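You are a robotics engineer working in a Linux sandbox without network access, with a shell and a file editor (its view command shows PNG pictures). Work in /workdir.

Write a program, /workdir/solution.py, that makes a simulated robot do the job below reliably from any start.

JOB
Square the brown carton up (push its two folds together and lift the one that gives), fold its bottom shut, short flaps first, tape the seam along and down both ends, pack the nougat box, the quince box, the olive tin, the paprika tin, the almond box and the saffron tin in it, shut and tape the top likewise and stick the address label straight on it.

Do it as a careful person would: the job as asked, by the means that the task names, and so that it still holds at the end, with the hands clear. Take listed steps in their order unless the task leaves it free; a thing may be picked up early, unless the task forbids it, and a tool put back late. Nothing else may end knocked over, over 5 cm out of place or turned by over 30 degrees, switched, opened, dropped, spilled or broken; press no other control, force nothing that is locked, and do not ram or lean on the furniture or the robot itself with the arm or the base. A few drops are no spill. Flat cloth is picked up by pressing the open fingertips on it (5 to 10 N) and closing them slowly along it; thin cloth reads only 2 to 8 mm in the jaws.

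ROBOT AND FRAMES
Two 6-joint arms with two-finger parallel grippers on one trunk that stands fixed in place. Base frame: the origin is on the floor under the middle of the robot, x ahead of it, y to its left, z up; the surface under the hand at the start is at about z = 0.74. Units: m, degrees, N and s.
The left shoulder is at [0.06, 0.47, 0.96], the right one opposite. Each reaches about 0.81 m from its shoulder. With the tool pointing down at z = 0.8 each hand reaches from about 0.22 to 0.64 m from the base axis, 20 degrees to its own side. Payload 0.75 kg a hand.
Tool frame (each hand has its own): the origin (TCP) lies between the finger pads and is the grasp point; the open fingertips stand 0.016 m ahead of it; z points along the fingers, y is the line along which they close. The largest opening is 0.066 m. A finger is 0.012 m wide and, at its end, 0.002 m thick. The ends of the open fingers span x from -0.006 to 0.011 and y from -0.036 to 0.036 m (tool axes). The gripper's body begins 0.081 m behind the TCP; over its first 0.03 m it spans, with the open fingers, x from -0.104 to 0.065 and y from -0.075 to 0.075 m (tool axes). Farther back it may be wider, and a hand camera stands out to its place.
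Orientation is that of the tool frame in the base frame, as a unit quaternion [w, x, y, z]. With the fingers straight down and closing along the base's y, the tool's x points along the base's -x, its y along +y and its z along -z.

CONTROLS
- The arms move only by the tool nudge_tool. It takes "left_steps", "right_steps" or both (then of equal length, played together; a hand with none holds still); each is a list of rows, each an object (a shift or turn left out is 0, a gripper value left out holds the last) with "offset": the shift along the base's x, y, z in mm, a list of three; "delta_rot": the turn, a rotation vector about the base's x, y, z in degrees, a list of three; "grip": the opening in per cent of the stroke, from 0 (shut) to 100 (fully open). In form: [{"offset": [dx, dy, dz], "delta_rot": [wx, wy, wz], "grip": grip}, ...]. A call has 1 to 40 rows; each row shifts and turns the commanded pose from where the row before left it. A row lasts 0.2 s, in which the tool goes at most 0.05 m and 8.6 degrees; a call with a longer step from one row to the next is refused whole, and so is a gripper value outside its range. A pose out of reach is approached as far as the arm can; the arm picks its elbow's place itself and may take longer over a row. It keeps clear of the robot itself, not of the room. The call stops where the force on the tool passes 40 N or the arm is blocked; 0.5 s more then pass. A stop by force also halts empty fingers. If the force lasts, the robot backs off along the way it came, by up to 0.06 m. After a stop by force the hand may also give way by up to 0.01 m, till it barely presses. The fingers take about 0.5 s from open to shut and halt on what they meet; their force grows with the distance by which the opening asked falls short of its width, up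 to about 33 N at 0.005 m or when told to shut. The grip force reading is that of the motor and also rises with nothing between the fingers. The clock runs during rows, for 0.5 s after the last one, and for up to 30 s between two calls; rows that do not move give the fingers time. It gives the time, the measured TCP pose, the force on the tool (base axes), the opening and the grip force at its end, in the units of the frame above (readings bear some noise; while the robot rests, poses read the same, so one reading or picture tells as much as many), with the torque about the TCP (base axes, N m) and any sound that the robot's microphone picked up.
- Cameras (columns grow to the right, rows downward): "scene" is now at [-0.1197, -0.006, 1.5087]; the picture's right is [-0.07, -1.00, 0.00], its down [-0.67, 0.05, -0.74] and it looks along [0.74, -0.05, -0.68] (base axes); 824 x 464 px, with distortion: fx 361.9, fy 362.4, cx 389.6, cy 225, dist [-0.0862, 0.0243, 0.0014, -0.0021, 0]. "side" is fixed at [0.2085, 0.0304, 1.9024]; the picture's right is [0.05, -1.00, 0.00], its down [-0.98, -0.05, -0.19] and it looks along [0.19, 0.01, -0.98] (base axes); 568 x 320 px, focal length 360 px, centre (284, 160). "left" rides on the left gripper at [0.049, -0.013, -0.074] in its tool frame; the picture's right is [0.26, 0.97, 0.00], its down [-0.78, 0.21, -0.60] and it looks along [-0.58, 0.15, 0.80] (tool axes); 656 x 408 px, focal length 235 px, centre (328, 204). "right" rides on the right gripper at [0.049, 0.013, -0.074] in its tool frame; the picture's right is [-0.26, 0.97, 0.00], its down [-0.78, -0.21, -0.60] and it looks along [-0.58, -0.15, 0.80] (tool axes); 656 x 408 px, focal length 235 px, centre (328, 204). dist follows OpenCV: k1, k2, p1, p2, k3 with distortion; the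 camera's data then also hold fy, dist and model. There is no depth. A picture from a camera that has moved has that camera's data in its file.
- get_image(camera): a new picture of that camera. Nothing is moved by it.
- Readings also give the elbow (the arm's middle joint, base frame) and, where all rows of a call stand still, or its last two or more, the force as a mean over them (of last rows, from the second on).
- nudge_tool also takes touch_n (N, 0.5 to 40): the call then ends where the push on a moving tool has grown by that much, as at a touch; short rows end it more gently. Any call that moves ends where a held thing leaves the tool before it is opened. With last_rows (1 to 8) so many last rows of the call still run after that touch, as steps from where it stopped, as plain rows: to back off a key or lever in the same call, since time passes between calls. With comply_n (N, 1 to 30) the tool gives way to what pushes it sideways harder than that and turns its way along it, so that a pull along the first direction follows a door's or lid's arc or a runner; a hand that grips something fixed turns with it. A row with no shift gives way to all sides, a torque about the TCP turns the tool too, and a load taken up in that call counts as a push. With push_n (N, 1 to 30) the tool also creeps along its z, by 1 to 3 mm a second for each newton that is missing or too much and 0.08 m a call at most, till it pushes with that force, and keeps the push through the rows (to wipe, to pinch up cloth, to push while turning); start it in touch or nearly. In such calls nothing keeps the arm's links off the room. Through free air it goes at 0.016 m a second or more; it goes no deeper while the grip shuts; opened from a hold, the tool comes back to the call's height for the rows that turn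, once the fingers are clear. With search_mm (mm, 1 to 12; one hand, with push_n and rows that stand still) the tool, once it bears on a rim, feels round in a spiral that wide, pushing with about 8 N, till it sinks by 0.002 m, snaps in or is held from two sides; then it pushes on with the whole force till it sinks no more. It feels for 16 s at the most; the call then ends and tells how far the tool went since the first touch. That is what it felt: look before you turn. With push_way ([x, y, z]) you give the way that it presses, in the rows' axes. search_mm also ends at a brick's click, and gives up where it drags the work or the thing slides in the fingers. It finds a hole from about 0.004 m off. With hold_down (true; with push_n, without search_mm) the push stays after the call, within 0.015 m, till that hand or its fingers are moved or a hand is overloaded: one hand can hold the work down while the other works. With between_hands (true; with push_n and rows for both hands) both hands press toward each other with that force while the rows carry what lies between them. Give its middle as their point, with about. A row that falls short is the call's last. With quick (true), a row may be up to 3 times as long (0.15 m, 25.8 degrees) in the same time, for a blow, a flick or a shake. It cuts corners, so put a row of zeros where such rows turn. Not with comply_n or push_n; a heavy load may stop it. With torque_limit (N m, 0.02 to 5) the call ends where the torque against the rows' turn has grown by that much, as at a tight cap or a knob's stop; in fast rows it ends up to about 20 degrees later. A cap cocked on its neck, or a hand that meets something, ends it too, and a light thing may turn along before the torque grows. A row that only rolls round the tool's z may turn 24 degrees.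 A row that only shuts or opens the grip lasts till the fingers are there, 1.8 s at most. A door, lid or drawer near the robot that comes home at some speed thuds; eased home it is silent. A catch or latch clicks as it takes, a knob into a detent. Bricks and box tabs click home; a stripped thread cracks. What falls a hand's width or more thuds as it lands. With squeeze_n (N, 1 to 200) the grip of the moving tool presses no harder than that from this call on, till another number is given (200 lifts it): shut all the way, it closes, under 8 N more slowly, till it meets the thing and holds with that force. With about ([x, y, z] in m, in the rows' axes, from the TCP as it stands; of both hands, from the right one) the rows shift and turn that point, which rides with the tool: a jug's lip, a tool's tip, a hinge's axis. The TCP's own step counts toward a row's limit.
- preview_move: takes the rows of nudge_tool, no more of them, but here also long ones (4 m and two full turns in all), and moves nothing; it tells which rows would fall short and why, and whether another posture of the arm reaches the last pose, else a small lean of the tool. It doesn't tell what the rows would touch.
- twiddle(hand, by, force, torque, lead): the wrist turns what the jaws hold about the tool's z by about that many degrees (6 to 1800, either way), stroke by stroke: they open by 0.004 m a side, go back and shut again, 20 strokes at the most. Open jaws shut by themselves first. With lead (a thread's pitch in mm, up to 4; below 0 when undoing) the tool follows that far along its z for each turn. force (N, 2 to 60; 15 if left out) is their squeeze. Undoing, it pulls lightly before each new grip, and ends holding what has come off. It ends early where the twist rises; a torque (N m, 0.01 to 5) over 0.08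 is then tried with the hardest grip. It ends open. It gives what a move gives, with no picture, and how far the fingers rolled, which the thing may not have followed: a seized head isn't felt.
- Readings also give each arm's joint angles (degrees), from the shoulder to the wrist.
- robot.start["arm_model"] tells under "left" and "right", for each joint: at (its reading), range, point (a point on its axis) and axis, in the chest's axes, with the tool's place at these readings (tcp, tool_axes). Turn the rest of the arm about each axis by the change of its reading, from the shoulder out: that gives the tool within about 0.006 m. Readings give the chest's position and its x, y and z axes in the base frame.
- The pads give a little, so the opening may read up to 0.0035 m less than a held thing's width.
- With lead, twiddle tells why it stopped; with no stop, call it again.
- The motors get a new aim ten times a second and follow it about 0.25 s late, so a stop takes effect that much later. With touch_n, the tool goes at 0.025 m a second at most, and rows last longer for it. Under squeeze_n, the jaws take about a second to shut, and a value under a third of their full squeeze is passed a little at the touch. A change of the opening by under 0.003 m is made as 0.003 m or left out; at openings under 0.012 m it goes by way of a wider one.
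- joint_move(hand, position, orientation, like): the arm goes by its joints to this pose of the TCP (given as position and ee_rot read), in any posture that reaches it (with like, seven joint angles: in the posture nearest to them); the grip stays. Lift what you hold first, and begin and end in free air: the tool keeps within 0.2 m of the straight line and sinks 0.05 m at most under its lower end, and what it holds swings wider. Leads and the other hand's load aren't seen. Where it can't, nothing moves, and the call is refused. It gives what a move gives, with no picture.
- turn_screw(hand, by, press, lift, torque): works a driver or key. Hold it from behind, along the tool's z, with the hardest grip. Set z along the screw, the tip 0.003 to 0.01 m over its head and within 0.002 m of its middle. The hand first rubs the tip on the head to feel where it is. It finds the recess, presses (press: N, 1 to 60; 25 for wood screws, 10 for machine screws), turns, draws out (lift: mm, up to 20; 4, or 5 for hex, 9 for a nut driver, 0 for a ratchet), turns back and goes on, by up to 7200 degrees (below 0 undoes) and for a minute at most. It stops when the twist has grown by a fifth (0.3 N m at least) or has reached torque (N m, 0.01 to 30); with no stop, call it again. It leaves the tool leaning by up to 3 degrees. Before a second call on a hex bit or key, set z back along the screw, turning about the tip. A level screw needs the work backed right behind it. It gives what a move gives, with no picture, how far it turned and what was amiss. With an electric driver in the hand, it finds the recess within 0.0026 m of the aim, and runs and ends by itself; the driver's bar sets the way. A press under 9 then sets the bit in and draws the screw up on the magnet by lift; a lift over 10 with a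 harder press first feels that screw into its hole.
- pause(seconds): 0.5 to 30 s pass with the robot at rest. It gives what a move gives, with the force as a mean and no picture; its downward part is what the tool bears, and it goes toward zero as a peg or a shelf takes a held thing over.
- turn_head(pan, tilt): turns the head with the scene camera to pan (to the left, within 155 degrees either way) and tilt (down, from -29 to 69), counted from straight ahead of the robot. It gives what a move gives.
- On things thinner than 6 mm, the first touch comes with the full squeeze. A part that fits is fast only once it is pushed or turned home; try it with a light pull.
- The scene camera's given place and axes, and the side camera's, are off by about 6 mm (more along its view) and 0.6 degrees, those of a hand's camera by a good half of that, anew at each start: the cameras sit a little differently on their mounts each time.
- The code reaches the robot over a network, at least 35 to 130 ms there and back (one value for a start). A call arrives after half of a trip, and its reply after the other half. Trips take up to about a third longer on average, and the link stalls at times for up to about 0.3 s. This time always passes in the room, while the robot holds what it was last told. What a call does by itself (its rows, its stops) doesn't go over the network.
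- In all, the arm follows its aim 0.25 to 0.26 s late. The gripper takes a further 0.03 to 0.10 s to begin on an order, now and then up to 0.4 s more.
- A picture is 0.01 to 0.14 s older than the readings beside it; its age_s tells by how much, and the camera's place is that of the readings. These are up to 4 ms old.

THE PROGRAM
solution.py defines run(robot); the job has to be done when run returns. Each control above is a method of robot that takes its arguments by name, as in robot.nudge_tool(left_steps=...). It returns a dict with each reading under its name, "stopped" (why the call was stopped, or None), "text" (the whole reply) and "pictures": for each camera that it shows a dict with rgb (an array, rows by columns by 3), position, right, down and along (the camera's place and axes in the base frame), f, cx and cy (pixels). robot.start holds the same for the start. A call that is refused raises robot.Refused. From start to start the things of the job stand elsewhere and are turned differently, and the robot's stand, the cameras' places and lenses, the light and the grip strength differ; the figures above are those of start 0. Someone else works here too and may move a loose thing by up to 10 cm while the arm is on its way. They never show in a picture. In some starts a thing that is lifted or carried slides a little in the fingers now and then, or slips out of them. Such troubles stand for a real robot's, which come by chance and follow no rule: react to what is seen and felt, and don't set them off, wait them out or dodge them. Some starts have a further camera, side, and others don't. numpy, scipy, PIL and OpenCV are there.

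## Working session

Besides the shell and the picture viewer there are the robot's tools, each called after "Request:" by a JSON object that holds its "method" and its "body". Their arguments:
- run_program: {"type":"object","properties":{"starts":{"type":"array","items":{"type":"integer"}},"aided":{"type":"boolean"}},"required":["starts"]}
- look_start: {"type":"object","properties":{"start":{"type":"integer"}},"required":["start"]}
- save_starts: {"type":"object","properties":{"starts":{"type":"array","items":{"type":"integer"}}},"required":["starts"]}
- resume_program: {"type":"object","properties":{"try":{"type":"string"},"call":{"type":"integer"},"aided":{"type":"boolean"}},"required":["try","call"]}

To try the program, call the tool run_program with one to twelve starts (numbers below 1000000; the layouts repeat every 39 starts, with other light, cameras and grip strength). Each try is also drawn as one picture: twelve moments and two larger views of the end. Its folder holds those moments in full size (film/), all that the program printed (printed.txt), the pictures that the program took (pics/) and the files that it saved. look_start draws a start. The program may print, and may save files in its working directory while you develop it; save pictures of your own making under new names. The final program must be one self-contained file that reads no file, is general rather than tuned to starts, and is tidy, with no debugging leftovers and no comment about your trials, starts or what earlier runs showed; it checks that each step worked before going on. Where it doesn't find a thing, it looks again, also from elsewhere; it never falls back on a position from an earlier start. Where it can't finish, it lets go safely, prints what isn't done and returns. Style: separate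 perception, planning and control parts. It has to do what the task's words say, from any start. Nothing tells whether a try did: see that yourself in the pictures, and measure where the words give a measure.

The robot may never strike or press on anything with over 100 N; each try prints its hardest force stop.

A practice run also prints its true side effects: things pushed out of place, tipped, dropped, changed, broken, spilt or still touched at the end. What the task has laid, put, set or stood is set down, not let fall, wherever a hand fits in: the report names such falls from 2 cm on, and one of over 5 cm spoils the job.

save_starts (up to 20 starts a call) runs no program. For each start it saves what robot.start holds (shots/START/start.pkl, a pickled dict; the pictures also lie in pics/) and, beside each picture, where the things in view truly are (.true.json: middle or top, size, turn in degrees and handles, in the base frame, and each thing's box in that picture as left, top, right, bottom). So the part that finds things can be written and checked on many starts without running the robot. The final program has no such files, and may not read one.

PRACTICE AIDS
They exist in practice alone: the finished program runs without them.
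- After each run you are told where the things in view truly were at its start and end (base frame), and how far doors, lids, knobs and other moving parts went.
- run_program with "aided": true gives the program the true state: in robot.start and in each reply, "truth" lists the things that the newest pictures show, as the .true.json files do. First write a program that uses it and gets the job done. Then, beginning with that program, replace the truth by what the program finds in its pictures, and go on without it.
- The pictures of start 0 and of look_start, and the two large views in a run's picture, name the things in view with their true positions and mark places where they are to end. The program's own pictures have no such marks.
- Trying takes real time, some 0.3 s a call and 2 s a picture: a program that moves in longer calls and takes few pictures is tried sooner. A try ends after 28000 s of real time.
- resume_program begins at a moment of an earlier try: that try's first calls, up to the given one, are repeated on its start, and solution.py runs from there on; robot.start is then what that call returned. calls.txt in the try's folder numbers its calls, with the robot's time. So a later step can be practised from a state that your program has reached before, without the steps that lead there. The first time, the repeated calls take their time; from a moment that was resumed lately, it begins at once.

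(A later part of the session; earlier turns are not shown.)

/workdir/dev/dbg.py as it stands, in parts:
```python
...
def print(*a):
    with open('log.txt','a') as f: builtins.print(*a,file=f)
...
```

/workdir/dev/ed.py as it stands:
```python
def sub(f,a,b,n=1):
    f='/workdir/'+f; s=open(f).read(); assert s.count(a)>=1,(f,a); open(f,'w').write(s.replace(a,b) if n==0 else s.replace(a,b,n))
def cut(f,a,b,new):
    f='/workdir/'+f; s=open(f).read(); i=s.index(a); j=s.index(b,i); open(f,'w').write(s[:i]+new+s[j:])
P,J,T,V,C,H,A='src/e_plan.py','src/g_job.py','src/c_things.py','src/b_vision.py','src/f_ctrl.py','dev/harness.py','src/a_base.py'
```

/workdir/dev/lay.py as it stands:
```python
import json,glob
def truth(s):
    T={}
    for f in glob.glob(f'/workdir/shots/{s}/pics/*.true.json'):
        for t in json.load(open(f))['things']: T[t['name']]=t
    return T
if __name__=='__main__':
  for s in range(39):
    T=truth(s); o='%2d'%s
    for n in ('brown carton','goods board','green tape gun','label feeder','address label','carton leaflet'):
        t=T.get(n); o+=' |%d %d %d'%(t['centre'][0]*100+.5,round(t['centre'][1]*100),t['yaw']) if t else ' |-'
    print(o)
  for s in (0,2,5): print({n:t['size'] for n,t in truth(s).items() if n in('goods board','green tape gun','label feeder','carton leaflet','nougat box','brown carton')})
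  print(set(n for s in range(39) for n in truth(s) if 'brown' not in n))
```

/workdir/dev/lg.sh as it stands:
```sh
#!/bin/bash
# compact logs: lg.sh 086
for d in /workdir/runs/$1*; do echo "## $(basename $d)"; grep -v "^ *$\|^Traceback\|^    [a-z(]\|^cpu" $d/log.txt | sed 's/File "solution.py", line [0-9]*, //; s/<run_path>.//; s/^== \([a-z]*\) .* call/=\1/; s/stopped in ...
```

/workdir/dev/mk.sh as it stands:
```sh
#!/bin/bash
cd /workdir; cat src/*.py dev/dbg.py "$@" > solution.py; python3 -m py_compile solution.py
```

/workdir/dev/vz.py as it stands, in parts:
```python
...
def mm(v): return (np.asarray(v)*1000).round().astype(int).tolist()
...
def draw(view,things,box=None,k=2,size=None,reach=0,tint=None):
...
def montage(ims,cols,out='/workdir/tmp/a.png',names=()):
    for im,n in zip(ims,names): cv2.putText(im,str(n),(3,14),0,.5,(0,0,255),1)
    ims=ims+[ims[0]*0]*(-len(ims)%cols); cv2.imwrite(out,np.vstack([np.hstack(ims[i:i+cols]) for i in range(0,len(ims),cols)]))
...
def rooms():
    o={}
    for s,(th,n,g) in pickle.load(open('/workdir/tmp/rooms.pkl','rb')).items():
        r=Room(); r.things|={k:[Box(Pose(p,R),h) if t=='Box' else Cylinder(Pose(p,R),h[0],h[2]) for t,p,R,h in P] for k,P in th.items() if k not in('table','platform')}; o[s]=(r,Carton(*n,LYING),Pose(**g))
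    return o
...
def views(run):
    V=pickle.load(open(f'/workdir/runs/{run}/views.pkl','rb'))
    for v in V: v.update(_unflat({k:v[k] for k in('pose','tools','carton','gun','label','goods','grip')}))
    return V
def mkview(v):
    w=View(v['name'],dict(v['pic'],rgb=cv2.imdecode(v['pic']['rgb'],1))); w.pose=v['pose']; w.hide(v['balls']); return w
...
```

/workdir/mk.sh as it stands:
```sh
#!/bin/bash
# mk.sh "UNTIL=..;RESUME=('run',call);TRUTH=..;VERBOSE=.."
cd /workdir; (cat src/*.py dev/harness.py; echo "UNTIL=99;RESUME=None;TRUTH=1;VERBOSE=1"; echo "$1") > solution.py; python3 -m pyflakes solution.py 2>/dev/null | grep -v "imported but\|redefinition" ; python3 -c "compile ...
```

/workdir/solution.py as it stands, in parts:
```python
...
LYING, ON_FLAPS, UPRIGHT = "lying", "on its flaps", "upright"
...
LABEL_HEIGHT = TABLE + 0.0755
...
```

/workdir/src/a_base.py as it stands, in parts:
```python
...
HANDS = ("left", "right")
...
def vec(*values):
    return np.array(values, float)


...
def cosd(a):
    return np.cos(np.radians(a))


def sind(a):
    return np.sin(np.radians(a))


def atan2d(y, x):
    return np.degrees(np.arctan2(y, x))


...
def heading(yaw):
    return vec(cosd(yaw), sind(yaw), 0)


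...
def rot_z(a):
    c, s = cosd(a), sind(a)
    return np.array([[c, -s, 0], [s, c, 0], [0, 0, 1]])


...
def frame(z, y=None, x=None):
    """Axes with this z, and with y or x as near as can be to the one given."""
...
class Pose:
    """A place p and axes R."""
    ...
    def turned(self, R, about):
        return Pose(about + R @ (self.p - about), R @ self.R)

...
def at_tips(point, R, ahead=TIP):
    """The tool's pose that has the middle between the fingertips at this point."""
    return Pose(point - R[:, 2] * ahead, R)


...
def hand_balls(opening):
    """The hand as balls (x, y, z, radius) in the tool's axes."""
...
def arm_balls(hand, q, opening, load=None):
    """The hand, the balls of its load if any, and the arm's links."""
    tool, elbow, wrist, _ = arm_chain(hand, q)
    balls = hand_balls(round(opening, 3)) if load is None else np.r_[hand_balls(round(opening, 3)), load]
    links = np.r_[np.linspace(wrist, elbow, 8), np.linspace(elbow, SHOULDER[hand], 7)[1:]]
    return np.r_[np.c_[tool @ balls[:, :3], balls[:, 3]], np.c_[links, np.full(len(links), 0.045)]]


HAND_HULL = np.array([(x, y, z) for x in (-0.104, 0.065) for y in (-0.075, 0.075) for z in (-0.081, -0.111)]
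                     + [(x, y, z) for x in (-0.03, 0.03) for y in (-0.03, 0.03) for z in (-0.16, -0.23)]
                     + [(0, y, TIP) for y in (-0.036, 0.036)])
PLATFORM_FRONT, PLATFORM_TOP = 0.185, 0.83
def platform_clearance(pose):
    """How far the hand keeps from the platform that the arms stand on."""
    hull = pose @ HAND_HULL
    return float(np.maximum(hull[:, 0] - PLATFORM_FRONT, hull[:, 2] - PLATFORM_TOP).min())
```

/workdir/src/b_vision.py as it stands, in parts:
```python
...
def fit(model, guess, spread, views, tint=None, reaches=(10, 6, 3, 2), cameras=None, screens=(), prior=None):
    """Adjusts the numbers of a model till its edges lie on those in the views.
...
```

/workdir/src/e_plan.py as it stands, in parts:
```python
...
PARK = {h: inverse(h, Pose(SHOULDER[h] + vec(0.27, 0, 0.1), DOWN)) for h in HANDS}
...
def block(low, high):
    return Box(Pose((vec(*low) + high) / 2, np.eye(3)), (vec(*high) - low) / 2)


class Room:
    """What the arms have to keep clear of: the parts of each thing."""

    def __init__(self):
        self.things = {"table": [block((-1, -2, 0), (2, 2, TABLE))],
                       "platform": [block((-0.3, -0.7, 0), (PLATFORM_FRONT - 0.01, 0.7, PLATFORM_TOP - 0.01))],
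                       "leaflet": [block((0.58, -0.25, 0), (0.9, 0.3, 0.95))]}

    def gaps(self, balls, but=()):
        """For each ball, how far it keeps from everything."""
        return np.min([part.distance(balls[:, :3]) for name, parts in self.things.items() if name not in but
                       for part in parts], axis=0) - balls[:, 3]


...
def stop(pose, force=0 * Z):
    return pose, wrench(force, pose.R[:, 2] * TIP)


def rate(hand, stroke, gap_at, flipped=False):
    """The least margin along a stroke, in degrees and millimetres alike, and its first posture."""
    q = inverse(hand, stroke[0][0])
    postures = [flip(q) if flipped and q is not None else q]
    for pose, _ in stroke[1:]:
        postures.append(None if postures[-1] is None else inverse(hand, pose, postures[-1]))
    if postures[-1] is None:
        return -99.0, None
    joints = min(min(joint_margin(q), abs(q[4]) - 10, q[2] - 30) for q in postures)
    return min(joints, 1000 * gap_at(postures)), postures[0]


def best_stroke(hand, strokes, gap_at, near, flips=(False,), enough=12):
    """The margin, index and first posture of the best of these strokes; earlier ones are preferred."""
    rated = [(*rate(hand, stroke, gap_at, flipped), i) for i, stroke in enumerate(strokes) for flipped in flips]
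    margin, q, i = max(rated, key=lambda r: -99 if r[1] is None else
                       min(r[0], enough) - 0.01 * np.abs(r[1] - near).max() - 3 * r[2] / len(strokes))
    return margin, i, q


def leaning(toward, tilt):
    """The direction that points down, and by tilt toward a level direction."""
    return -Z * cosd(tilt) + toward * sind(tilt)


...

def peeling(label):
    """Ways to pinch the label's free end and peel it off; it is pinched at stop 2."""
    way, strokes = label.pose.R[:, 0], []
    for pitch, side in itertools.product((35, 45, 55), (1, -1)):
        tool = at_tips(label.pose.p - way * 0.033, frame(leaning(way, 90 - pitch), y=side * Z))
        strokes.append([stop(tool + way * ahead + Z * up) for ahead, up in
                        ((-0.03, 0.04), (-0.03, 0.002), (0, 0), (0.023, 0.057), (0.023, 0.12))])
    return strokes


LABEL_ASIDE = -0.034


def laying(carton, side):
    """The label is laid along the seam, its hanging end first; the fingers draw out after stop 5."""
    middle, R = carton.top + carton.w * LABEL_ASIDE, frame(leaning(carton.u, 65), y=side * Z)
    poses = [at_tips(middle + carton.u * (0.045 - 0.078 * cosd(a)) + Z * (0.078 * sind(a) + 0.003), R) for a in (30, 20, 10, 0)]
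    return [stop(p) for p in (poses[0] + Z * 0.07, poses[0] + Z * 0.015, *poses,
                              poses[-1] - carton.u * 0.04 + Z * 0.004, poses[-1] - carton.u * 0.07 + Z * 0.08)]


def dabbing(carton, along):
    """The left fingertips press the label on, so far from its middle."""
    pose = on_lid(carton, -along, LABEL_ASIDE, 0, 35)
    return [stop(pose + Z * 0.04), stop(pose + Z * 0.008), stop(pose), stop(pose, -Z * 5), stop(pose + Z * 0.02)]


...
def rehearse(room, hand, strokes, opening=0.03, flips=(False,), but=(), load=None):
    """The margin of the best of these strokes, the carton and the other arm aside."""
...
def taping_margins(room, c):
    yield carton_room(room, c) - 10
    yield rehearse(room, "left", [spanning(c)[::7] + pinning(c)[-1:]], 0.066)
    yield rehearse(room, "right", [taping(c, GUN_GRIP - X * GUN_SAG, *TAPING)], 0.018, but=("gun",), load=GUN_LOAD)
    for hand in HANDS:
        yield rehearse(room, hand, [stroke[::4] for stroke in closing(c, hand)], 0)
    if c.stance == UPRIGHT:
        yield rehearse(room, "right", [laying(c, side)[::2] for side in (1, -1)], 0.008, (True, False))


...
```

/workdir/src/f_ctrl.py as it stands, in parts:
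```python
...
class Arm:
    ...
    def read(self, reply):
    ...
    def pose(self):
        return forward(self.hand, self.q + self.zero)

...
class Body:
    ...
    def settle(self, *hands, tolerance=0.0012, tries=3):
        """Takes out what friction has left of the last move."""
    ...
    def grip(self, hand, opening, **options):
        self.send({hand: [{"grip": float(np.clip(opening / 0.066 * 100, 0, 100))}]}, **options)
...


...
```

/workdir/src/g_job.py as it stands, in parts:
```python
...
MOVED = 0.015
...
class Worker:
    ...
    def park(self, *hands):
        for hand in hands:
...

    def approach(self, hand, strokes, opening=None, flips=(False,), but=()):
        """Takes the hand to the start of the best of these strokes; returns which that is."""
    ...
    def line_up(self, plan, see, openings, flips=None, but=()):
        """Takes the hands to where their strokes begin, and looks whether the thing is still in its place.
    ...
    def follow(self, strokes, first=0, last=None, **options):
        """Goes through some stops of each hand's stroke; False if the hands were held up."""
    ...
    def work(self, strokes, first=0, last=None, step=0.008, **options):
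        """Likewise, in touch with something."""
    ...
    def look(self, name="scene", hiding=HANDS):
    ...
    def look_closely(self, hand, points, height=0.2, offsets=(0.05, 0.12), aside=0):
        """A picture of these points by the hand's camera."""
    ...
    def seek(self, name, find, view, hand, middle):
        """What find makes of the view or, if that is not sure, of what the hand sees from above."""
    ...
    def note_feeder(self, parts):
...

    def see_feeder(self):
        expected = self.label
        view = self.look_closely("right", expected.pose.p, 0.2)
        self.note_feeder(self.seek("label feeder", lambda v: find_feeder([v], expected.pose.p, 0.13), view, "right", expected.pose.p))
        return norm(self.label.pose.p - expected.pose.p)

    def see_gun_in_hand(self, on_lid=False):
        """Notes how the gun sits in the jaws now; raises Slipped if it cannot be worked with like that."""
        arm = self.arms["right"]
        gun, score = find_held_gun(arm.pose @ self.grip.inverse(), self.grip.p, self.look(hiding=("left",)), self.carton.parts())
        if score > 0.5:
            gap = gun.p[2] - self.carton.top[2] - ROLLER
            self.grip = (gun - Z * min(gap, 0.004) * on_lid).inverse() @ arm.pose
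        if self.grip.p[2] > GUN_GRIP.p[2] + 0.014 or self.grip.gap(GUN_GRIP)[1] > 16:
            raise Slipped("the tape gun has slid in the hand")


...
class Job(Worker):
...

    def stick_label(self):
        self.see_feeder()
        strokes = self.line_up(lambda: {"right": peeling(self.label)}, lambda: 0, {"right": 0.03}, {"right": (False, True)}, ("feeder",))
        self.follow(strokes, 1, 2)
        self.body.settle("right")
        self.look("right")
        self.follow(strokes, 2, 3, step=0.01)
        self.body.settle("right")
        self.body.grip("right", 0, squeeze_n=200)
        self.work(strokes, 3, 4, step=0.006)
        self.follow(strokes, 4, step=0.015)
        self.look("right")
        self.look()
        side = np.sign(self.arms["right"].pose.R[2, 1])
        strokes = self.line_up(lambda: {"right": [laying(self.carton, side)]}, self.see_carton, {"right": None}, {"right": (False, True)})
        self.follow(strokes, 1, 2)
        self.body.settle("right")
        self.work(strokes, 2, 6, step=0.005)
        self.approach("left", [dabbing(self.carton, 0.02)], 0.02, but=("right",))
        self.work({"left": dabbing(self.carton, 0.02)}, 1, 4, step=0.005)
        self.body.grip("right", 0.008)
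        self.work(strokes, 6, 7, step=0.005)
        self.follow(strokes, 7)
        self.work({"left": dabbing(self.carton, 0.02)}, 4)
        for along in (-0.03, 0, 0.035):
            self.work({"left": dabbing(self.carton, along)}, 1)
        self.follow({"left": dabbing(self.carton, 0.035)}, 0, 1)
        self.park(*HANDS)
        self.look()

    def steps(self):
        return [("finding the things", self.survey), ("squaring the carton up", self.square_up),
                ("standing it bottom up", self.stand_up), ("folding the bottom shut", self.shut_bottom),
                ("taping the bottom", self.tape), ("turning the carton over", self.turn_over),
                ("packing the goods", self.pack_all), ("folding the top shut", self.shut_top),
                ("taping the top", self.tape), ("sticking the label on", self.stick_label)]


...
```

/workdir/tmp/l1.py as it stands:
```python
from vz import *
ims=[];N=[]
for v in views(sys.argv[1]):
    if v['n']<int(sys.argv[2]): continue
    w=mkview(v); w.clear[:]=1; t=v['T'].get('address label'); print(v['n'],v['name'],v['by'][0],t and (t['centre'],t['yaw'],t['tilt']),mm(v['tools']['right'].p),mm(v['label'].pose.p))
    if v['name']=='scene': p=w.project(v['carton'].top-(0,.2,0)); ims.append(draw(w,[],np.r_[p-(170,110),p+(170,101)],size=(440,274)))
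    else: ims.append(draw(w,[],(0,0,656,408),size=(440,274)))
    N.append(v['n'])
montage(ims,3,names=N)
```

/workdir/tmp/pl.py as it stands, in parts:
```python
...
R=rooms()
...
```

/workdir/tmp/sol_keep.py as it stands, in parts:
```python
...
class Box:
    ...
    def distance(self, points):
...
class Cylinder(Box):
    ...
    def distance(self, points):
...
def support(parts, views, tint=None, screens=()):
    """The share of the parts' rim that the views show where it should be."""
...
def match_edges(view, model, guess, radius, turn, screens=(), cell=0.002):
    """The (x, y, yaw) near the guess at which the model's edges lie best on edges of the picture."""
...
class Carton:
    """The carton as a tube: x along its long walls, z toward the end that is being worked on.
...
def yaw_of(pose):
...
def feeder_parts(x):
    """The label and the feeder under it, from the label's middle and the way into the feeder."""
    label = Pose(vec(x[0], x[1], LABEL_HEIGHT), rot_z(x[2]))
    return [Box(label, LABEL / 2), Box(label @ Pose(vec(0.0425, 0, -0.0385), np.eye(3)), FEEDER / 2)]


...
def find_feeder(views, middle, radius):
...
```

```bash
cd /workdir && export PYTHONPATH=dev:tmp:$PYTHONPATH OMP_NUM_THREADS=1; cat > tmp/e.py <<'E'
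from ed import *
sub(P,'''    return min(joints, 1000 * gap_at(postures)), postures[0]''','''    hull = min(platform_clearance(pose) for pose, _ in stroke)
    return min(joints, 1000 * gap_at(postures), 1000 * hull), postures[0]''')
sub(A,'''    """How far the hand keeps from the platform that the arms stand on."""
    hull = pose @ HAND_HULL
    return float(np.maximum(hull[:, 0] - PLATFORM_FRONT, hull[:, 2] - PLATFORM_TOP).min())''','''    """How much nearer the robot would let the hand come to the platform that the arms stand on."""
    hull = pose @ HAND_HULL
    return float(np.maximum(hull[:, 0] - PLATFORM_FRONT, hull[:, 2] - PLATFORM_TOP).min()) - 0.011
''')
cut(P,'def peeling(label):','def dabbing','''def peeling(label):
    """Ways to pinch the label's free end and peel it off; it is pinched at stop 2."""
    way, strokes = label.pose.R[:, 0], []
    for skew, pitch, side in itertools.product((0, 14, -14), (35, 25, 45, 55, 65), (1, -1)):
        tool = at_tips(label.pose.p - way * 0.032 - Z * 0.002 * (pitch > 50), frame(leaning(rot_z(skew) @ way, 90 - pitch), y=side * Z))
        strokes.append([stop(tool + way * ahead + Z * up) for ahead, up in
                        ((-0.02, 0.04), (-0.02, 0.001), (0, 0), (0.023, 0.057), (0.023, 0.1))])
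    return strokes


LABEL_ASIDE = -0.034


def laying(carton, side, skew=0):
    """The label is laid along the seam, its hanging end first; the fingers draw out after stop 5."""
    middle, way = carton.top + carton.w * LABEL_ASIDE, heading(carton.yaw + skew)
    poses = [at_tips(middle + carton.u * (0.045 - 0.077 * cosd(a)) + Z * (0.077 * sind(a) + 0.003), frame(leaning(way, 65), y=side * Z))
             for a in (30, 20, 10, 0)]
    return [stop(p) for p in (poses[0] + Z * 0.07, poses[0] + Z * 0.015, *poses,
                              poses[-1] - way * 0.04 + Z * 0.004, poses[-1] - way * 0.07 + Z * 0.08)]


''')
E
python3 tmp/e.py; cat > tmp/l2.py <<'E'
from vz import *
opts=list(itertools.product((0, 14, -14), (35, 25, 45, 55, 65), (1, -1)))
for s,(room,c,g) in sorted(rooms().items()):
    l=room.things['feeder'][0]
    def gap_at(P): return room.gaps(np.concatenate([arm_balls('right',q,.03) for q in P]),('carton','feeder','table')).min()
    m,i,q=best_stroke('right',peeling(l),gap_at,PARK['right'],(False,True))
    print('%2d'%s,mm(l.pose.p[:2]),'%3d'%yaw_of(l.pose),'%.0f'%m,opts[i],q.round().astype(int), end='\n' if s%2 else '   ')
room=Room()
for y in (-.06,-.03,0):
  for yaw in (28,33,39): c=Carton(.375,y,yaw,90,UPRIGHT); print(y,yaw,[[round(rehearse(room,'right',[laying(c,side,k)],.008,(True,False))) for side in (1,-1)] for k in (0,14,-14)])
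E
python3 tmp/l2.py;  python3 tmp/pl.py 0 2 3 15 35 36
```

```text
 0 [487, -440]  25 19 (0, 35, 1) [-17   8 147 119  39 -62]    1 [423, -495] -20 17 (0, 35, -1) [  20   -1  161 -127   41   70]
 2 [346, -504]   7 11 (14, 65, 1) [-26 -20 155  36  32  14]    3 [330, -521]  14 11 (0, 65, 1) [-34 -21 156  36  33  13]
 4 [416, -535] -18 15 (-14, 45, -1) [  10   -7  155 -100   29   44]    5 [380, -476]   3 8 (14, 55, 1) [-17 -17 158  66  20  -3]
 6 [464, -512]  18 23 (0, 35, 1) [-31   6 149 112  42 -62]    7 [480, -471]  -8 21 (0, 25, 1) [ 11  12 157  21 -55  86]
 8 [476, -562]   9 20 (0, 35, 1) [-34   8 147 118  39 -62]    9 [417, -437]  16 11 (0, 35, 1) [-12  -3 164 -38 -39 104]
10 [488, -485] -25 21 (0, 35, 1) [  20    8  145 -114   40 -120]   11 [473, -434]  -5 21 (0, 25, 1) [ 19  12 157  27 -55  85]
12 [450, -517]  22 29 (0, 35, 1) [-37   7 148 101  46 -59]   13 [498, -527] -18 24 (0, 25, 1) [  5  14 152  27 -52  83]
14 [517, -440] -31 18 (0, 55, -1) [ 21  11 124 -54  34   5]   15 [452, -326] -22 39 (0, 35, -1) [ 52  15 134 -82  53  51]
16 [395, -370] -32 12 (0, 45, -1) [ 52   6 139 -63  52  43]   17 [437, -415]   0 14 (0, 25, 1) [ 23  10 164  24 -60  87]
18 [479, -486] -13 22 (0, 25, 1) [ 13  12 156  29 -55  84]   19 [514, -417] -13 17 (0, 35, 1) [  24   10  142 -122   36 -119]
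20 [421, -459]  21 16 (0, 35, 1) [-26   0 160 119  43 -68]   21 [419, -497]  24 15 (0, 35, 1) [-39   3 154 100  48 -62]
22 [437, -415]   0 14 (0, 25, 1) [ 23  10 164  24 -60  87]   23 [487, -420]   4 22 (0, 25, 1) [ 10  12 156   7 -53  88]
24 [520, -506]  13 14 (0, 35, 1) [-20  10 142 -53 -34 117]   25 [406, -440] -23 15 (0, 55, -1) [ 28  -7 149 -63  30  15]
26 [451, -516] -21 14 (0, 35, 1) [ 11   2 156  46 -38  71]   27 [504, -504]  -6 21 (0, 25, 1) [ -2  13 153   4 -51  89]
28 [519, -492]  11 25 (0, 25, 1) [-18  15 147 -35 -50 101]   29 [448, -465]  32 31 (0, 35, 1) [-31   7 147  97  47 -59]
30 [529, -506]  -9 20 (0, 25, 1) [  1  15 148  12 -48  86]   31 [436, -511]  37 38 (0, 35, 1) [-43  12 140  80  55 -55]
32 [469, -522]  29 35 (0, 35, 1) [-38  12 138  89  50 -53]   33 [430, -508]  -2 18 (14, 35, 1) [-27   0 160 128  40 -70]
34 [463, -442]  26 21 (0, 35, 1) [-20   5 151 116  41 -63]   35 [431, -337] -33 33 (0, 35, -1) [ 55  17 129 -70  61  50]
36 [453, -550]  14 26 (0, 35, 1) [-39   7 148 106  44 -60]   37 [474, -427] -11 16 (0, 35, 1) [ 25   5 151  52 -37  67]
38 [402, -480]  34 12 (0, 45, 1) [-36  -2 149  75  43 -43]   -0.06 28 [[-8, -21], [-8, -21], [-8, -13]]
-0.06 33 [[-8, -20], [-4, -14], [-8, -14]]
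-0.06 39 [[-8, -14], [11, -8], [-8, -13]]
-0.03 28 [[-8, -21], [-8, -21], [-8, -13]]
-0.03 33 [[-8, -20], [-4, -14], [-8, -14]]
-0.03 39 [[-8, -14], [9, -8], [-8, -13]]
0 28 [[-8, -21], [-8, -21], [-8, -13]]
0 33 [[-8, -20], [-4, -14], [-8, -14]]
0 39 [[-8, -14], [7, -8], [-8, -13]]
 0 [ 43   1 -74] sq [ 42   4 -80] [45, 15, 16, 103] 0s st [ 39   0 -90] [78, 16, 38, 38] 0s bo [36 -6 33] [40, 29, 15, 16, 33] 1s to [38  1 33] [-37, 10, 50, 31, 9, 12, 20, 20, 23, 18, 24] 3s tt [42 -8 28] [55, 15, 13, 13, 31, 11] 2s
 2 [ 41  -6 -89] sq [  46    0 -100] [-4, 11, 19, -4] 3s st [ 39   0 -90] [9, 15, 38, 38] 0s bo [36 -6 33] [40, 29, 15, 16, 33] 1s to [37 -3 33] [-37, 16, 30, 27, 11, 15, 20, 31, 29, 14, 21] 3s tt [40 -9 39] [2, 8, 9, 15, 26, 12] 2s
 3 [  31   -8 -119] sq [  44    0 -100] [16, 15, 13, 77] 0s st [ 39   0 -90] [87, 7, 38, 38] 0s bo [36 -6 33] [40, 29, 15, 16, 33] 1s to [37 -3 33] [-37, 16, 39, 27, 11, 15, 20, 31, 29, 14, 21] 3s tt [42 -8 28] [52, 15, 13, 13, 31, 11] 2s
15 [ 41  11 -70] sq [  38   12 -100] [23, 28, 14, 83] 1s st [ 37   4 -90] [16, 1, 47, 32] 0s bo [36 -5 33] [5, 27, 9, 26, 34] 1s to [45  4 28] [-37, -4, 34, 11, 14, 7, 29, 6, 19, 18, 23] 4s tt [37 -3 33] [15, 20, 7, 17, 31, -8] 3s
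35 [ 38  14 -76] sq [  38   12 -100] [23, 16, 14, 68] 1s st [ 37   4 -90] [13, 1, 47, 32] 0s bo [36 -5 33] [5, 27, 9, 26, 34] 1s to [42  9 28] [-37, -1, 13, 31, 11, 7, 20, 4, 20, 18, 24] 4s tt [42 -8 28] [-10, 15, 13, 13, 31, 11] 3s
36 [ 43 -11 -87] sq [  36  -10 -100] [9, 8, 11, 5] 1s st [ 39  -6 -90] [22, 7, 20, 48] 0s bo [36 -8 39] [26, 18, 12, 23, 26] 0s to [36 -5 28] [-51, 22, 13, 18, 12, 12, 20, 37, 36, 10, 19] 3s tt [42 -9 28] [10, 17, 12, 15, 32, 11] 1s
```

```bash
cd /workdir && export PYTHONPATH=dev:tmp:$PYTHONPATH OMP_NUM_THREADS=1; cat > tmp/e.py <<'E'
from ed import *
s=open(A).read(); s=s[:s.index('HAND_HULL =')].rstrip()+'\n'; open(A,'w').write(s)
sub(P,'''    hull = min(platform_clearance(pose) for pose, _ in stroke)
    return min(joints, 1000 * gap_at(postures), 1000 * hull), postures[0]''','''    return min(joints, 1000 * gap_at(postures), *(1000 * platform_gap(pose) for pose, _ in stroke)), postures[0]''')
sub(P,'''class Room:''','''PLATFORM = block((-0.3, -0.7, 0), (0.175, 0.7, 0.82))


def platform_gap(tool):
    """How much nearer the robot would let its hand come to the platform that the arms stand on."""
    balls = hand_balls(0.03)
    return (PLATFORM.distance(tool @ balls[:, :3]) - balls[:, 3]).min() - 0.02


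class Room:''')
sub(P,'''
                       "platform": [block((-0.3, -0.7, 0), (PLATFORM_FRONT - 0.01, 0.7, PLATFORM_TOP - 0.01))],''',''' "platform": [PLATFORM],''')
E
python3 tmp/e.py; grep -n "PLATFORM_" src/*.py; python3 tmp/l2.py | cut -c1-150 | awk 'NR<4||NR>19';  python3 tmp/pl.py 0 2 3 15 35 36
```

```text
 0 [487, -440]  25 19 (0, 35, 1) [-17   8 147 119  39 -62]    1 [423, -495] -20 17 (0, 35, 1) [  20   -1  161 -127   41 -110]
 2 [346, -504]   7 13 (14, 55, 1) [-35 -19 160  60  33 -17]    3 [330, -521]  14 11 (0, 55, 1) [-44 -21 161  59  35 -18]
 4 [416, -535] -18 18 (-14, 35, 1) [  16    0  160 -117   43 -112]    5 [380, -476]   3 8 (14, 55, 1) [-17 -17 158  66  20  -3]
38 [402, -480]  34 27 (0, 35, 1) [-42   5 151  86  53 -61]   -0.06 28 [[0, 0], [13, 13], [-11, -11]]
-0.06 33 [[10, 10], [10, 10], [-5, -5]]
-0.06 39 [[14, 14], [11, 11], [4, 4]]
-0.03 28 [[0, 0], [13, 13], [-11, -11]]
-0.03 33 [[10, 10], [10, 10], [-5, -5]]
-0.03 39 [[14, 14], [9, 9], [4, 4]]
0 28 [[0, 0], [13, 13], [-11, -11]]
0 33 [[10, 10], [9, 9], [-5, -5]]
0 39 [[15, 15], [7, 7], [4, 4]]
 0 [ 43   1 -74] sq [ 42   4 -80] [45, 15, 16, 103] 0s st [ 39   0 -90] [78, 9, 38, 38] 0s bo [36 -6 33] [40, 29, 15, 16, 33] 1s to [38  1 33] [-9, 10, 50, 31, 9, 12, 26, 20, 23, 18, 24] 3s tt [38 -6 33] [69, 21, 13, 19, 32, 18] 1s
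 2 [ 41  -6 -89] sq [  46    0 -100] [-4, 11, 19, -4] 3s st [ 39   0 -90] [9, 15, 38, 38] 0s bo [36 -6 33] [40, 29, 15, 16, 33] 1s to [37 -5 33] [-9, 17, 30, 22, 13, 16, 19, 32, 30, 5, 15] 3s tt [37 -6 39] [31, 20, 13, 27, 31, 14] 0s
 3 [  31   -8 -119] sq [  44    0 -100] [16, 15, 13, 77] 0s st [ 39   0 -90] [87, 7, 38, 38] 0s bo [36 -6 33] [40, 29, 15, 16, 33] 1s to [37 -3 33] [-9, 16, 39, 27, 11, 15, 21, 31, 29, 14, 21] 3s tt [38 -6 33] [70, 21, 13, 19, 32, 18] 0s
15 [ 41  11 -70] sq [  38   12 -100] [23, 28, 14, 83] 1s st [ 37   4 -90] [16, 4, 47, 32] 0s bo [36 -5 33] [5, 27, 9, 26, 34] 1s to [45  4 28] [-9, -4, 34, 11, 14, 7, 29, 6, 19, 18, 23] 4s tt [38 -3 28] [8, 13, 12, 11, 32, 9] 2s
35 [ 38  14 -76] sq [  38   12 -100] [23, 16, 14, 68] 1s st [ 37   4 -90] [13, 4, 47, 32] 0s bo [36 -5 33] [5, 27, 9, 26, 34] 1s to [42  9 28] [-9, -1, 13, 31, 11, 7, 24, 4, 20, 18, 24] 4s tt [36 -5 39] [4, 24, 13, 26, 31, 6] 2s
36 [ 43 -11 -87] sq [  36  -10 -100] [9, 8, 11, 5] 1s st [ 39  -6 -90] [22, 7, 20, 48] 0s bo [36 -8 39] [26, 18, 12, 23, 26] 0s to [36 -5 28] [-19, 22, 13, 18, 12, 12, 22, 37, 36, 10, 19] 3s tt [37 -6 39] [14, 20, 13, 27, 31, 14] 0s
```

```bash
cd /workdir && export PYTHONPATH=dev:tmp:$PYTHONPATH OMP_NUM_THREADS=1; cat > tmp/e.py <<'E'
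from ed import *
cut(P,'def laying(carton, side, skew=0):','def dabbing','''def laying(carton, side, skew=0):
    """Ways to lay the label along the seam, its hanging end first; the fingers draw out after stop 5."""
    middle, way, strokes = carton.top + carton.w * LABEL_ASIDE, heading(carton.yaw + skew), []
    for pitch in (25, 34, 43):
        poses = [at_tips(middle + carton.u * (0.045 - 0.077 * cosd(a)) + Z * (0.077 * sind(a) + 0.003),
                         frame(leaning(way, 90 - pitch), y=side * Z)) for a in np.linspace(pitch + 5, 0, 4)]
        strokes.append([stop(p) for p in (poses[0] + Z * 0.07, poses[0] + Z * 0.015, *poses,
                                          poses[-1] - way * 0.04 + Z * 0.004, poses[-1] - way * 0.06 + Z * 0.06)])
    return strokes


''')
sub(P,'''[laying(c, side)[::2] for side in (1, -1)], 0.008, (True, False))''','''[stroke[::2] for stroke in laying(c, 1)], 0.008, (True, False))''')
cut(J,'    def stick_label','    def steps','''    def take_label(self):
        """Returns how the label lies in the hand: which side is up, and how far it is turned."""
        self.see_feeder_closely()
        for _ in range(4):
            strokes = self.line_up(lambda: {"right": peeling(self.label)}, self.see_feeder, {"right": 0.03},
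                                   {"right": (False, True)}, ("feeder",))
            self.follow(strokes, 1, 2)
            self.body.settle("right")
            self.follow(strokes, 2, 3, step=0.01)
            self.body.settle("right")
            tool = self.arms["right"].pose
            self.body.grip("right", 0, squeeze_n=200)
            self.work(strokes, 3, 4, step=0.006)
            self.follow(strokes, 4, step=0.015)
            self.look("right")
            self.look()
            return np.sign(tool.R[2, 1]), atan2d(tool.R[1, 2], tool.R[0, 2]) - yaw_of(self.label.pose)

    def stick_label(self):
        side, skew = self.take_label()
        strokes = self.line_up(lambda: {"right": laying(self.carton, side, skew)}, self.see_carton, {"right": None},
                               {"right": (False, True)})
        self.follow(strokes, 1, 2)
        self.body.settle("right")
        self.look()
        self.look("right")
        self.work(strokes, 2, 6, step=0.005)
        self.look()
        self.approach("left", [dabbing(self.carton, 0.02)], 0.02, but=("right",))
        self.look("left")
        self.work({"left": dabbing(self.carton, 0.02)}, 1, 4, step=0.005)
        self.body.grip("right", 0.008)
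        self.work(strokes, 6, 7, step=0.005)
        self.follow(strokes, 7)
        self.work({"left": dabbing(self.carton, 0.02)}, 4)
        for along in (-0.03, 0, 0.035):
            self.work({"left": dabbing(self.carton, along)}, 1)
        self.follow({"left": dabbing(self.carton, 0.035)}, 0, 1)
        self.look("left")
        self.park(*HANDS)
        self.look()

''')
cut(J,'    def see_feeder(self):','    def see_gun_in_hand','''    def see_feeder_closely(self):
        middle = self.label.pose.p
        view = self.look_closely("right", middle, 0.2)
        self.note_feeder(self.seek("label feeder", lambda v: find_feeder([v], middle, 0.13), view, "right", middle))

    def see_feeder(self):
        if support(self.room.things["feeder"], [self.look("right")]) > 0.2:
            return 0
        self.see_feeder_closely()
        return MOVED

''')
E
python3 tmp/e.py; cat > tmp/l3.py <<'E'
from vz import *
for v in views(sys.argv[1]):
    if v['name']=='right' and v['n']>433 and v['by'][0] in('stick_label','see_feeder','look_closely'):
        w=mkview(v); x=vec(*v['label'].pose.p[:2],yaw_of(v['label'].pose)); 
        print(v['n'],'support %.2f'%support(feeder_parts(x),[w]),[round(support(feeder_parts(x+d),[w]),2) for d in ((.01,0,0),(0,.01,0),(.03,0,0),(0,.03,0))],match_edges(w,feeder_parts,x,.012,8)[0]*(1000,1000,1),x*(1000,1000,1))
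E
python3 tmp/l3.py 088_start3; ./mk.sh "RESUME=[('088_start3',432)];VERBOSE=2"; tail -3 runs/088_start3/calls.txt; head -2 runs/088_start3/calls.txt
```

```text
434 support 0.39 [np.float64(0.39), np.float64(0.34), np.float64(0.22), np.float64(0.11)] [ 338.5 -520.2   14.2] [ 336.5 -520.2   14.2]
437 support 0.61 [np.float64(0.17), np.float64(0.53), np.float64(0.02), np.float64(0.07)] [ 341.1 -520.9   15.2] [ 339.1 -520.9   15.2]
442 support 0.79 [np.float64(0.11), np.float64(0.07), np.float64(0.07), np.float64(0.18)] [ 339.1 -520.9   15.2] [ 339.1 -520.9   15.2]
463 907.1 s joint_move
464 910.3 s nudge_tool
465 910.4 s get_image
1 1.7 s nudge_tool
2 5.3 s nudge_tool
```

```bash
cd /workdir && sed -i 's/\[self.look("right")\]) > 0.2:/[self.look("right")]) > 0.3:/' src/g_job.py && ./mk.sh "RESUME=[('088_start3',432)];VERBOSE=2"
```

```text
(no output)
```

Request:
{"method": "resume_program", "body": {"try": "088_start3", "call": 432, "aided": true}}

```text
start 3: the program ran to its end; ended at 912 s after 39 calls; force stops 1, the hardest at 46 N; side effects: none; picture: runs/089_start3/film.png
truly, at the start (base frame, m): brown carton middle [0.348, -0.019, 0.742], turned -118.0 degrees; nougat box middle [0.568, 0.365, 0.762], turned -76.0 degrees; brown carton inside top [0.311, 0.001, 0.813], turned -118.0 degrees; quince box middle [0.478, 0.396, 0.767], turned -76.0 degrees; olive tin middle [0.503, 0.295, 0.765], turned -76.0 degrees; paprika tin middle [0.398, 0.386, 0.77], turned -76.0 degrees; almond box middle [0.425, 0.276, 0.768], turned -76.0 degrees; saffron tin middle [0.35, 0.316, 0.762], turned -76.0 degrees; address label middle [0.33, -0.521, 0.815], turned -75.0 degrees; goods board middle [0.471, 0.341, 0.745], turned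 -76.0 degrees; brown carton left wall middle [0.364, 0.012, 0.748], turned to 2.0 degrees (shut 90.0, open 0.0); brown carton left top flap middle [0.435, -0.026, 0.748], turned to 0.0 degrees (shut 90.0, open 0.0); brown carton front top flap middle [0.421, -0.059, 0.742], turned to 0.0 degrees (shut 90.0, open 0.0); brown carton back wall middle [0.281, -0.142, 0.751], turned to 178.0 degrees (shut 90.0, open 0.0); brown carton left bottom flap middle [0.294, 0.05, 0.748], turned to 0.0 degrees (shut 90.0, open 0.0); brown carton front bottom flap middle [0.274, 0.021, 0.742], turned to 0.0 degrees (shut 90.0, open 0.0)
truly, at the end (base frame, m): brown carton middle [0.328, 0.019, 0.79], turned 32.0 degrees; nougat box middle [0.417, -0.012, 0.759], turned -58.0 degrees; quince box middle [0.391, -0.065, 0.76], turned -67.0 degrees; olive tin middle [0.305, -0.055, 0.762], turned -58.0 degrees; paprika tin middle [0.349, -0.008, 0.763], turned -56.0 degrees; almond box middle [0.383, -0.065, 0.795], turned -58.0 degrees; saffron tin middle [0.355, -0.017, 0.795], turned -57.0 degrees; address label middle [0.386, -0.072, 0.84], turned -58.0 degrees; label feeder middle [0.367, -0.51, 0.777], turned -75.0 degrees; green tape gun middle [0.387, -0.314, 0.769], turned 10.0 degrees; goods board middle [0.471, 0.341, 0.745], turned -76.0 degrees
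truly, parts that move: brown carton left wall turns from 90 (shut) to 0 (open) degrees: 2 at the start, 2 to 89 on the way, 88.9 at the end; brown carton left top flap turns from 90 (shut) to 0 (open) degrees: 0 at the start, -0.2 to 139.5 on the way, 90.5 at the end; brown carton front top flap turns from 90 (shut) to 0 (open) degrees: 0 at the start, -72.3 to 90.5 on the way, 90.4 at the end; brown carton back wall turns from 90 (shut) to 0 (open) degrees: 178 at the start, 91.1 to 178 on the way, 91.1 at the end; brown carton left bottom flap turns from 90 (shut) to 0 (open) degrees: 0 at the start, 0 to 89.9 on the way, 89.7 at the end; brown carton front bottom flap turns from 90 (shut) to 0 (open) degrees: 0 at the start, 0 to 90.1 on the way, 90 at the end; brown carton back top flap turns from 90 (shut) to 0 (open) degrees: -70.9 at the start, -70.9 to 90.5 on the way, 90.4 at the end; brown carton right top flap turns from 90 (shut) to 0 (open) degrees: -0 at the start, -0 to 144.2 on the way, 90.8 at the end
```

```bash
cd /workdir; dev/lg.sh 089 200; export PYTHONPATH=dev:tmp:$PYTHONPATH OMP_NUM_THREADS=1; python3 tmp/l1.py 089_start3 433
```

```text
## 089_start3
=sticking 432 t850 
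  address label 434  [0, 0, 1] 0 tilt 0
  !440 t860 send  1 (right hand): the force on the tool passed its limit at 46  [1.0, 0.2, 0.9] [-9.8, -0.3, 14.6]
  line_up 448 up [375, -43] y32 c91.1 [91, 90, 91, 90] d [1, 0] -0.3 0.1
== end call 471 t911 
434 right look_closely ([0.33, -0.521, 0.815], -75.0, 0) [335, -511, 986] [337, -520, 816]
436 right see_feeder ([0.33, -0.521, 0.815], -75.0, 0) [281, -537, 868] [339, -521, 816]
443 right take_label ([0.334, -0.516, 0.885], -75.0, 60) [319, -524, 927] [339, -521, 816]
444 scene take_label ([0.333, -0.516, 0.885], -75.0, 60) [319, -524, 927] [339, -521, 816]
448 scene see_carton ([0.394, -0.064, 0.939], -58.0, 42) [370, -85, 970] [339, -521, 816]
451 scene stick_label ([0.392, -0.067, 0.883], -58.0, 41) [369, -87, 915] [339, -521, 816]
452 right stick_label ([0.392, -0.067, 0.883], -58.0, 41) [369, -87, 915] [339, -521, 816]
454 scene stick_label ([0.387, -0.071, 0.848], -58.0, 1) [357, -94, 859] [339, -521, 816]
456 left stick_label ([0.387, -0.071, 0.848], -58.0, 0) [357, -95, 859] [339, -521, 816]
466 left stick_label ([0.386, -0.072, 0.84], -58.0, 0) [303, -127, 913] [339, -521, 816]
471 scene stick_label ([0.386, -0.072, 0.84], -58.0, 0) [331, -470, 1059] [339, -521, 816]
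```

View /workdir/tmp/a.png

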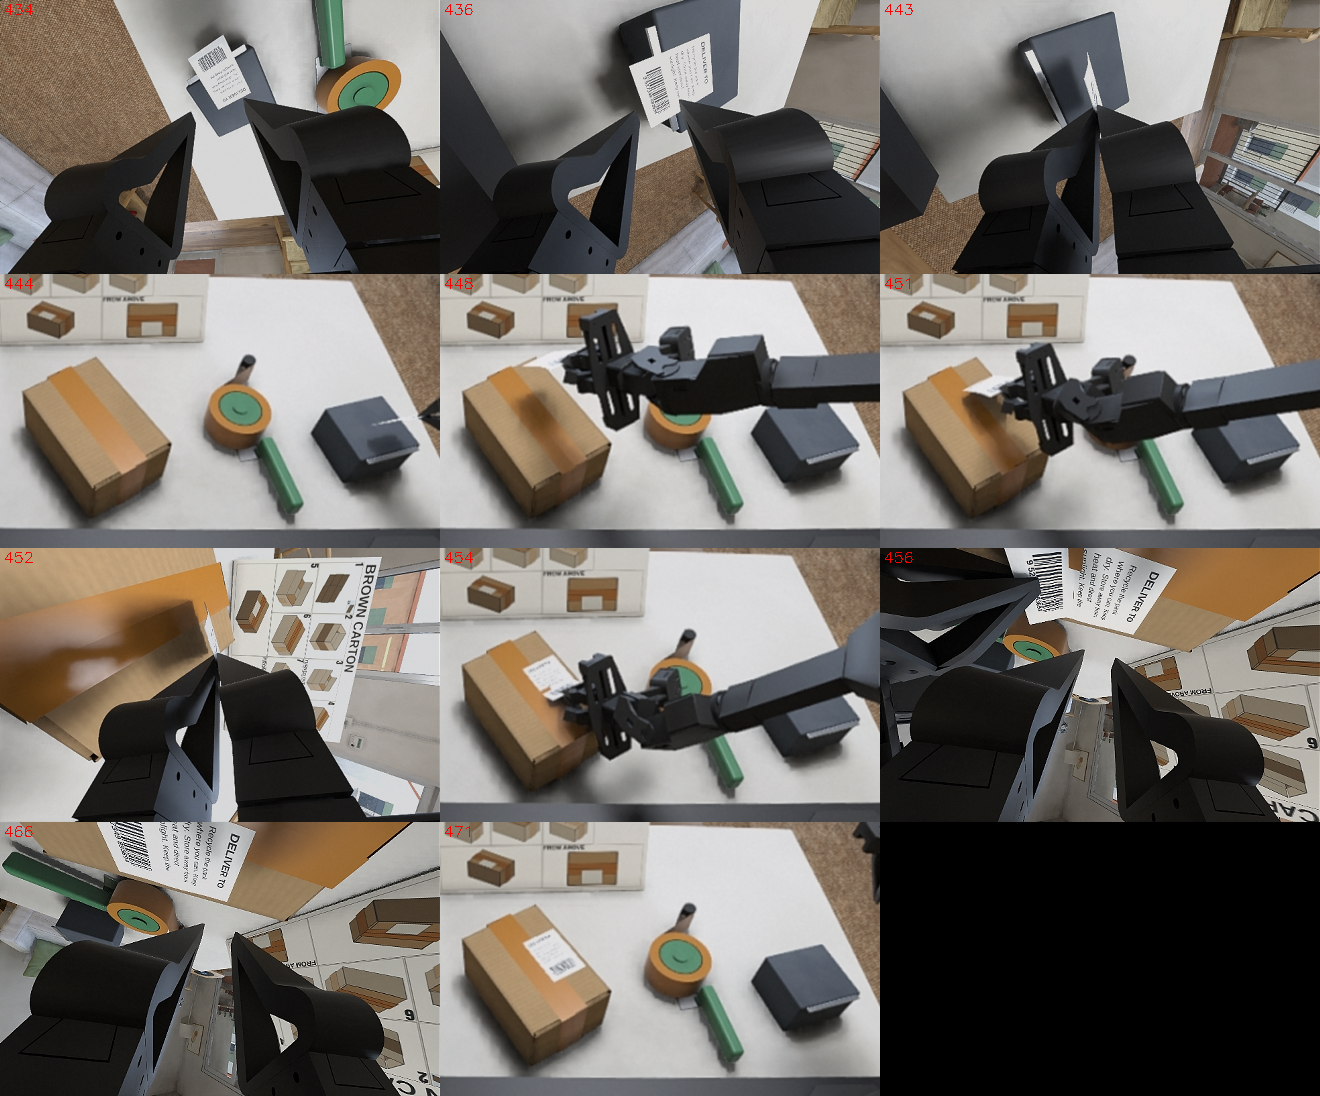

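```bash
cd /workdir && export PYTHONPATH=dev:tmp:$PYTHONPATH OMP_NUM_THREADS=1; cat > tmp/e.py <<'E'
from ed import *
sub(T,'''the way into the feeder."""
    label = Pose(vec(x[0], x[1], LABEL_HEIGHT), rot_z(x[2]))''','''the way into the feeder; a fourth number raises them."""
    label = Pose(vec(x[0], x[1], LABEL_HEIGHT + sum(x[3:])), rot_z(x[2]))''')
sub(P," - Z * 0.002 * (pitch > 50)","")
E
python3 tmp/e.py; sed -n '436,443p' runs/089_start3/calls.txt; cat > tmp/l3.py <<'E'
from vz import *
ims=[]
for run in sys.argv[1:]:
  for v in views(run):
    if v['name']=='right' and v['n']>433 and v['n']<444:
        w=mkview(v); x=vec(*v['label'].pose.p[:2],yaw_of(v['label'].pose),0)
        y,b=fit(feeder_parts,x,(.004,.004,2,.004),[w],None,(8,5,3,2)); print(v['n'],(y-x)*(1000,1000,1,1000),'%.2f'%b,mm(v['tools']['right'].p)); ims.append(draw(w,feeder_parts(y),size=(420,380)))
montage(ims,3)
E
python3 tmp/l3.py 088_start3 089_start3
```

```text
436 856.1 s get_image
437 857.2 s nudge_tool
438 858.0 s nudge_tool
439 859.2 s nudge_tool
440 860.7 s nudge_tool
441 863.3 s nudge_tool
442 864.5 s nudge_tool
443 864.7 s get_image
434 [ 2.4 -0.3  1.   2. ] 0.83 [336, -511, 986]Traceback (most recent call last):
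  File "/workdir/tmp/l3.py", line 7, in <module>
    y,b=fit(feeder_parts,x,(.004,.004,2,.004),[w],None,(8,5,3,2)); print(v['n'],(y-x)*(1000,1000,1,1000),'%.2f'%b,mm(v['tools']['right'].p)); ims.append(draw(w,feeder_parts(y),size=(420,380)))
                                                                                                                                                         ~~~~^^^^^^^^^^^^^^^^^^^^^^^^^^^^^^^^^^
  File "/workdir/dev/vz.py", line 11, in draw
    im=np.uint8(np.clip(view.rgb*215*(.6+.4*view.clear[...,None]),0,255))[...,::-1]; O=[Outline(p,view) for p in things]
                                                                                        ~~~~~~~^^^^^^^^
  File "<string>", line 415, in __init__
TypeError: object of type 'Box' has no len()
```

View /workdir/tmp/a.png

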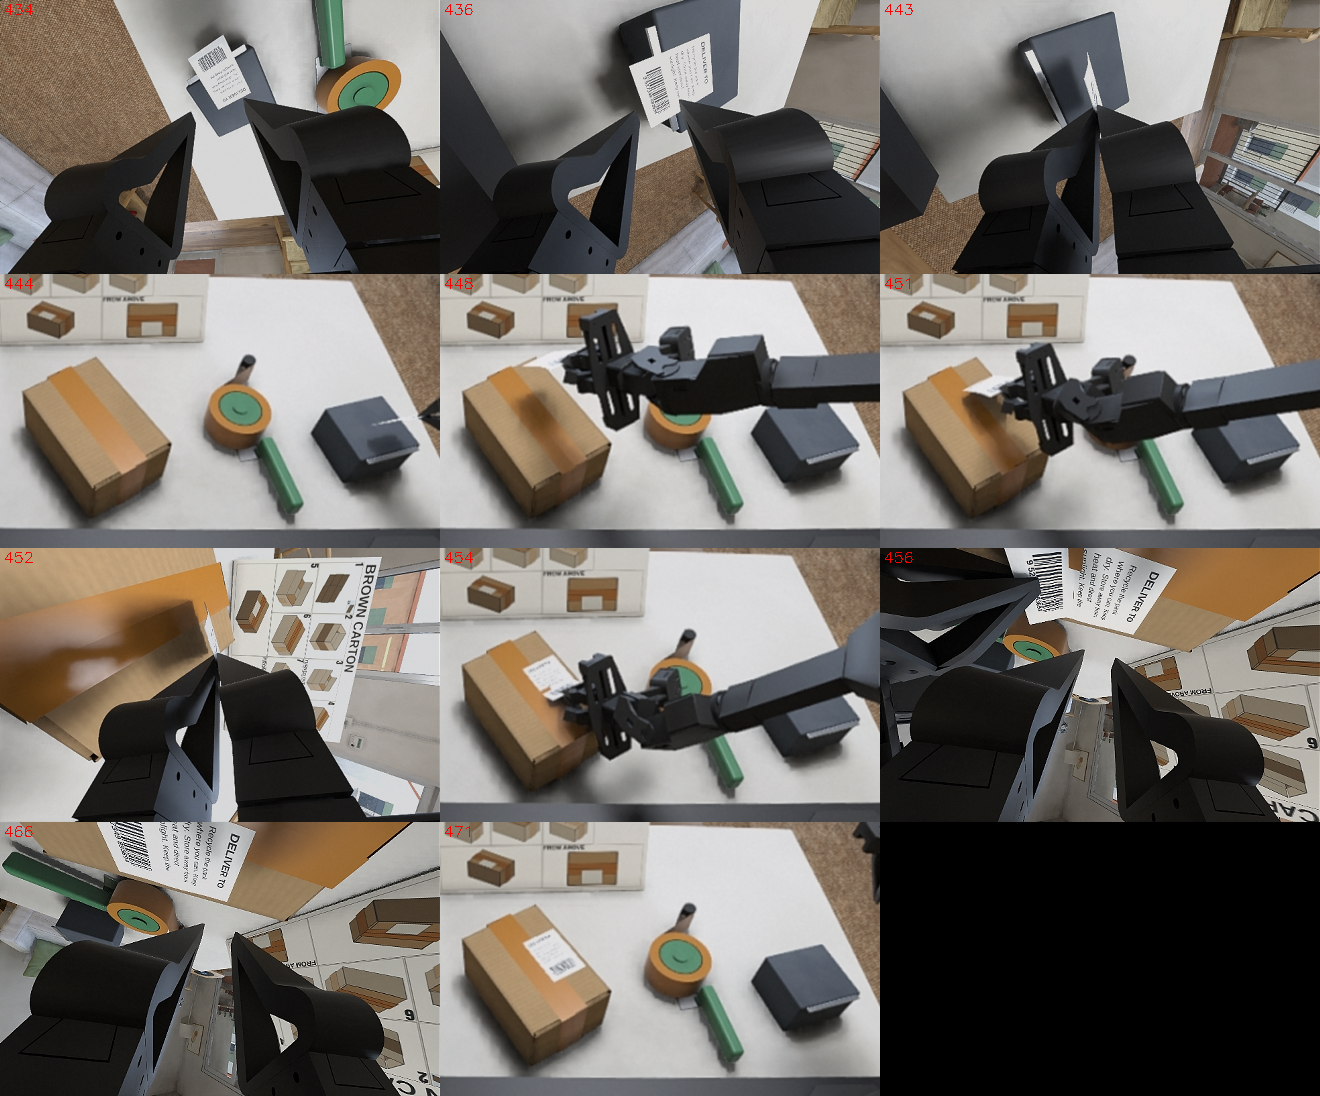

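```bash
cd /workdir && export PYTHONPATH=dev:tmp:$PYTHONPATH OMP_NUM_THREADS=1; sed -i 's/draw(w,feeder_parts(y),size=(420,380))/draw(w,[feeder_parts(y)],size=(330,300))/' tmp/l3.py; python3 tmp/l3.py 088_start3 089_start3
```

```text
434 [ 2.4 -0.3  1.   2. ] 0.83 [336, -511, 986]
437 [-0.7 -0.1  0.1  1.7] 0.83 [266, -541, 837]
442 [-0.7  0.2  0.2  2.4] 0.77 [318, -523, 944]
434 [ 2.5 -0.5  1.1  2. ] 0.83 [335, -511, 986]
436 [-0.9  0.  -0.1  1.7] 0.72 [281, -537, 868]
443 [-0.5  0.4  0.1  0.9] 0.68 [319, -524, 927]
```

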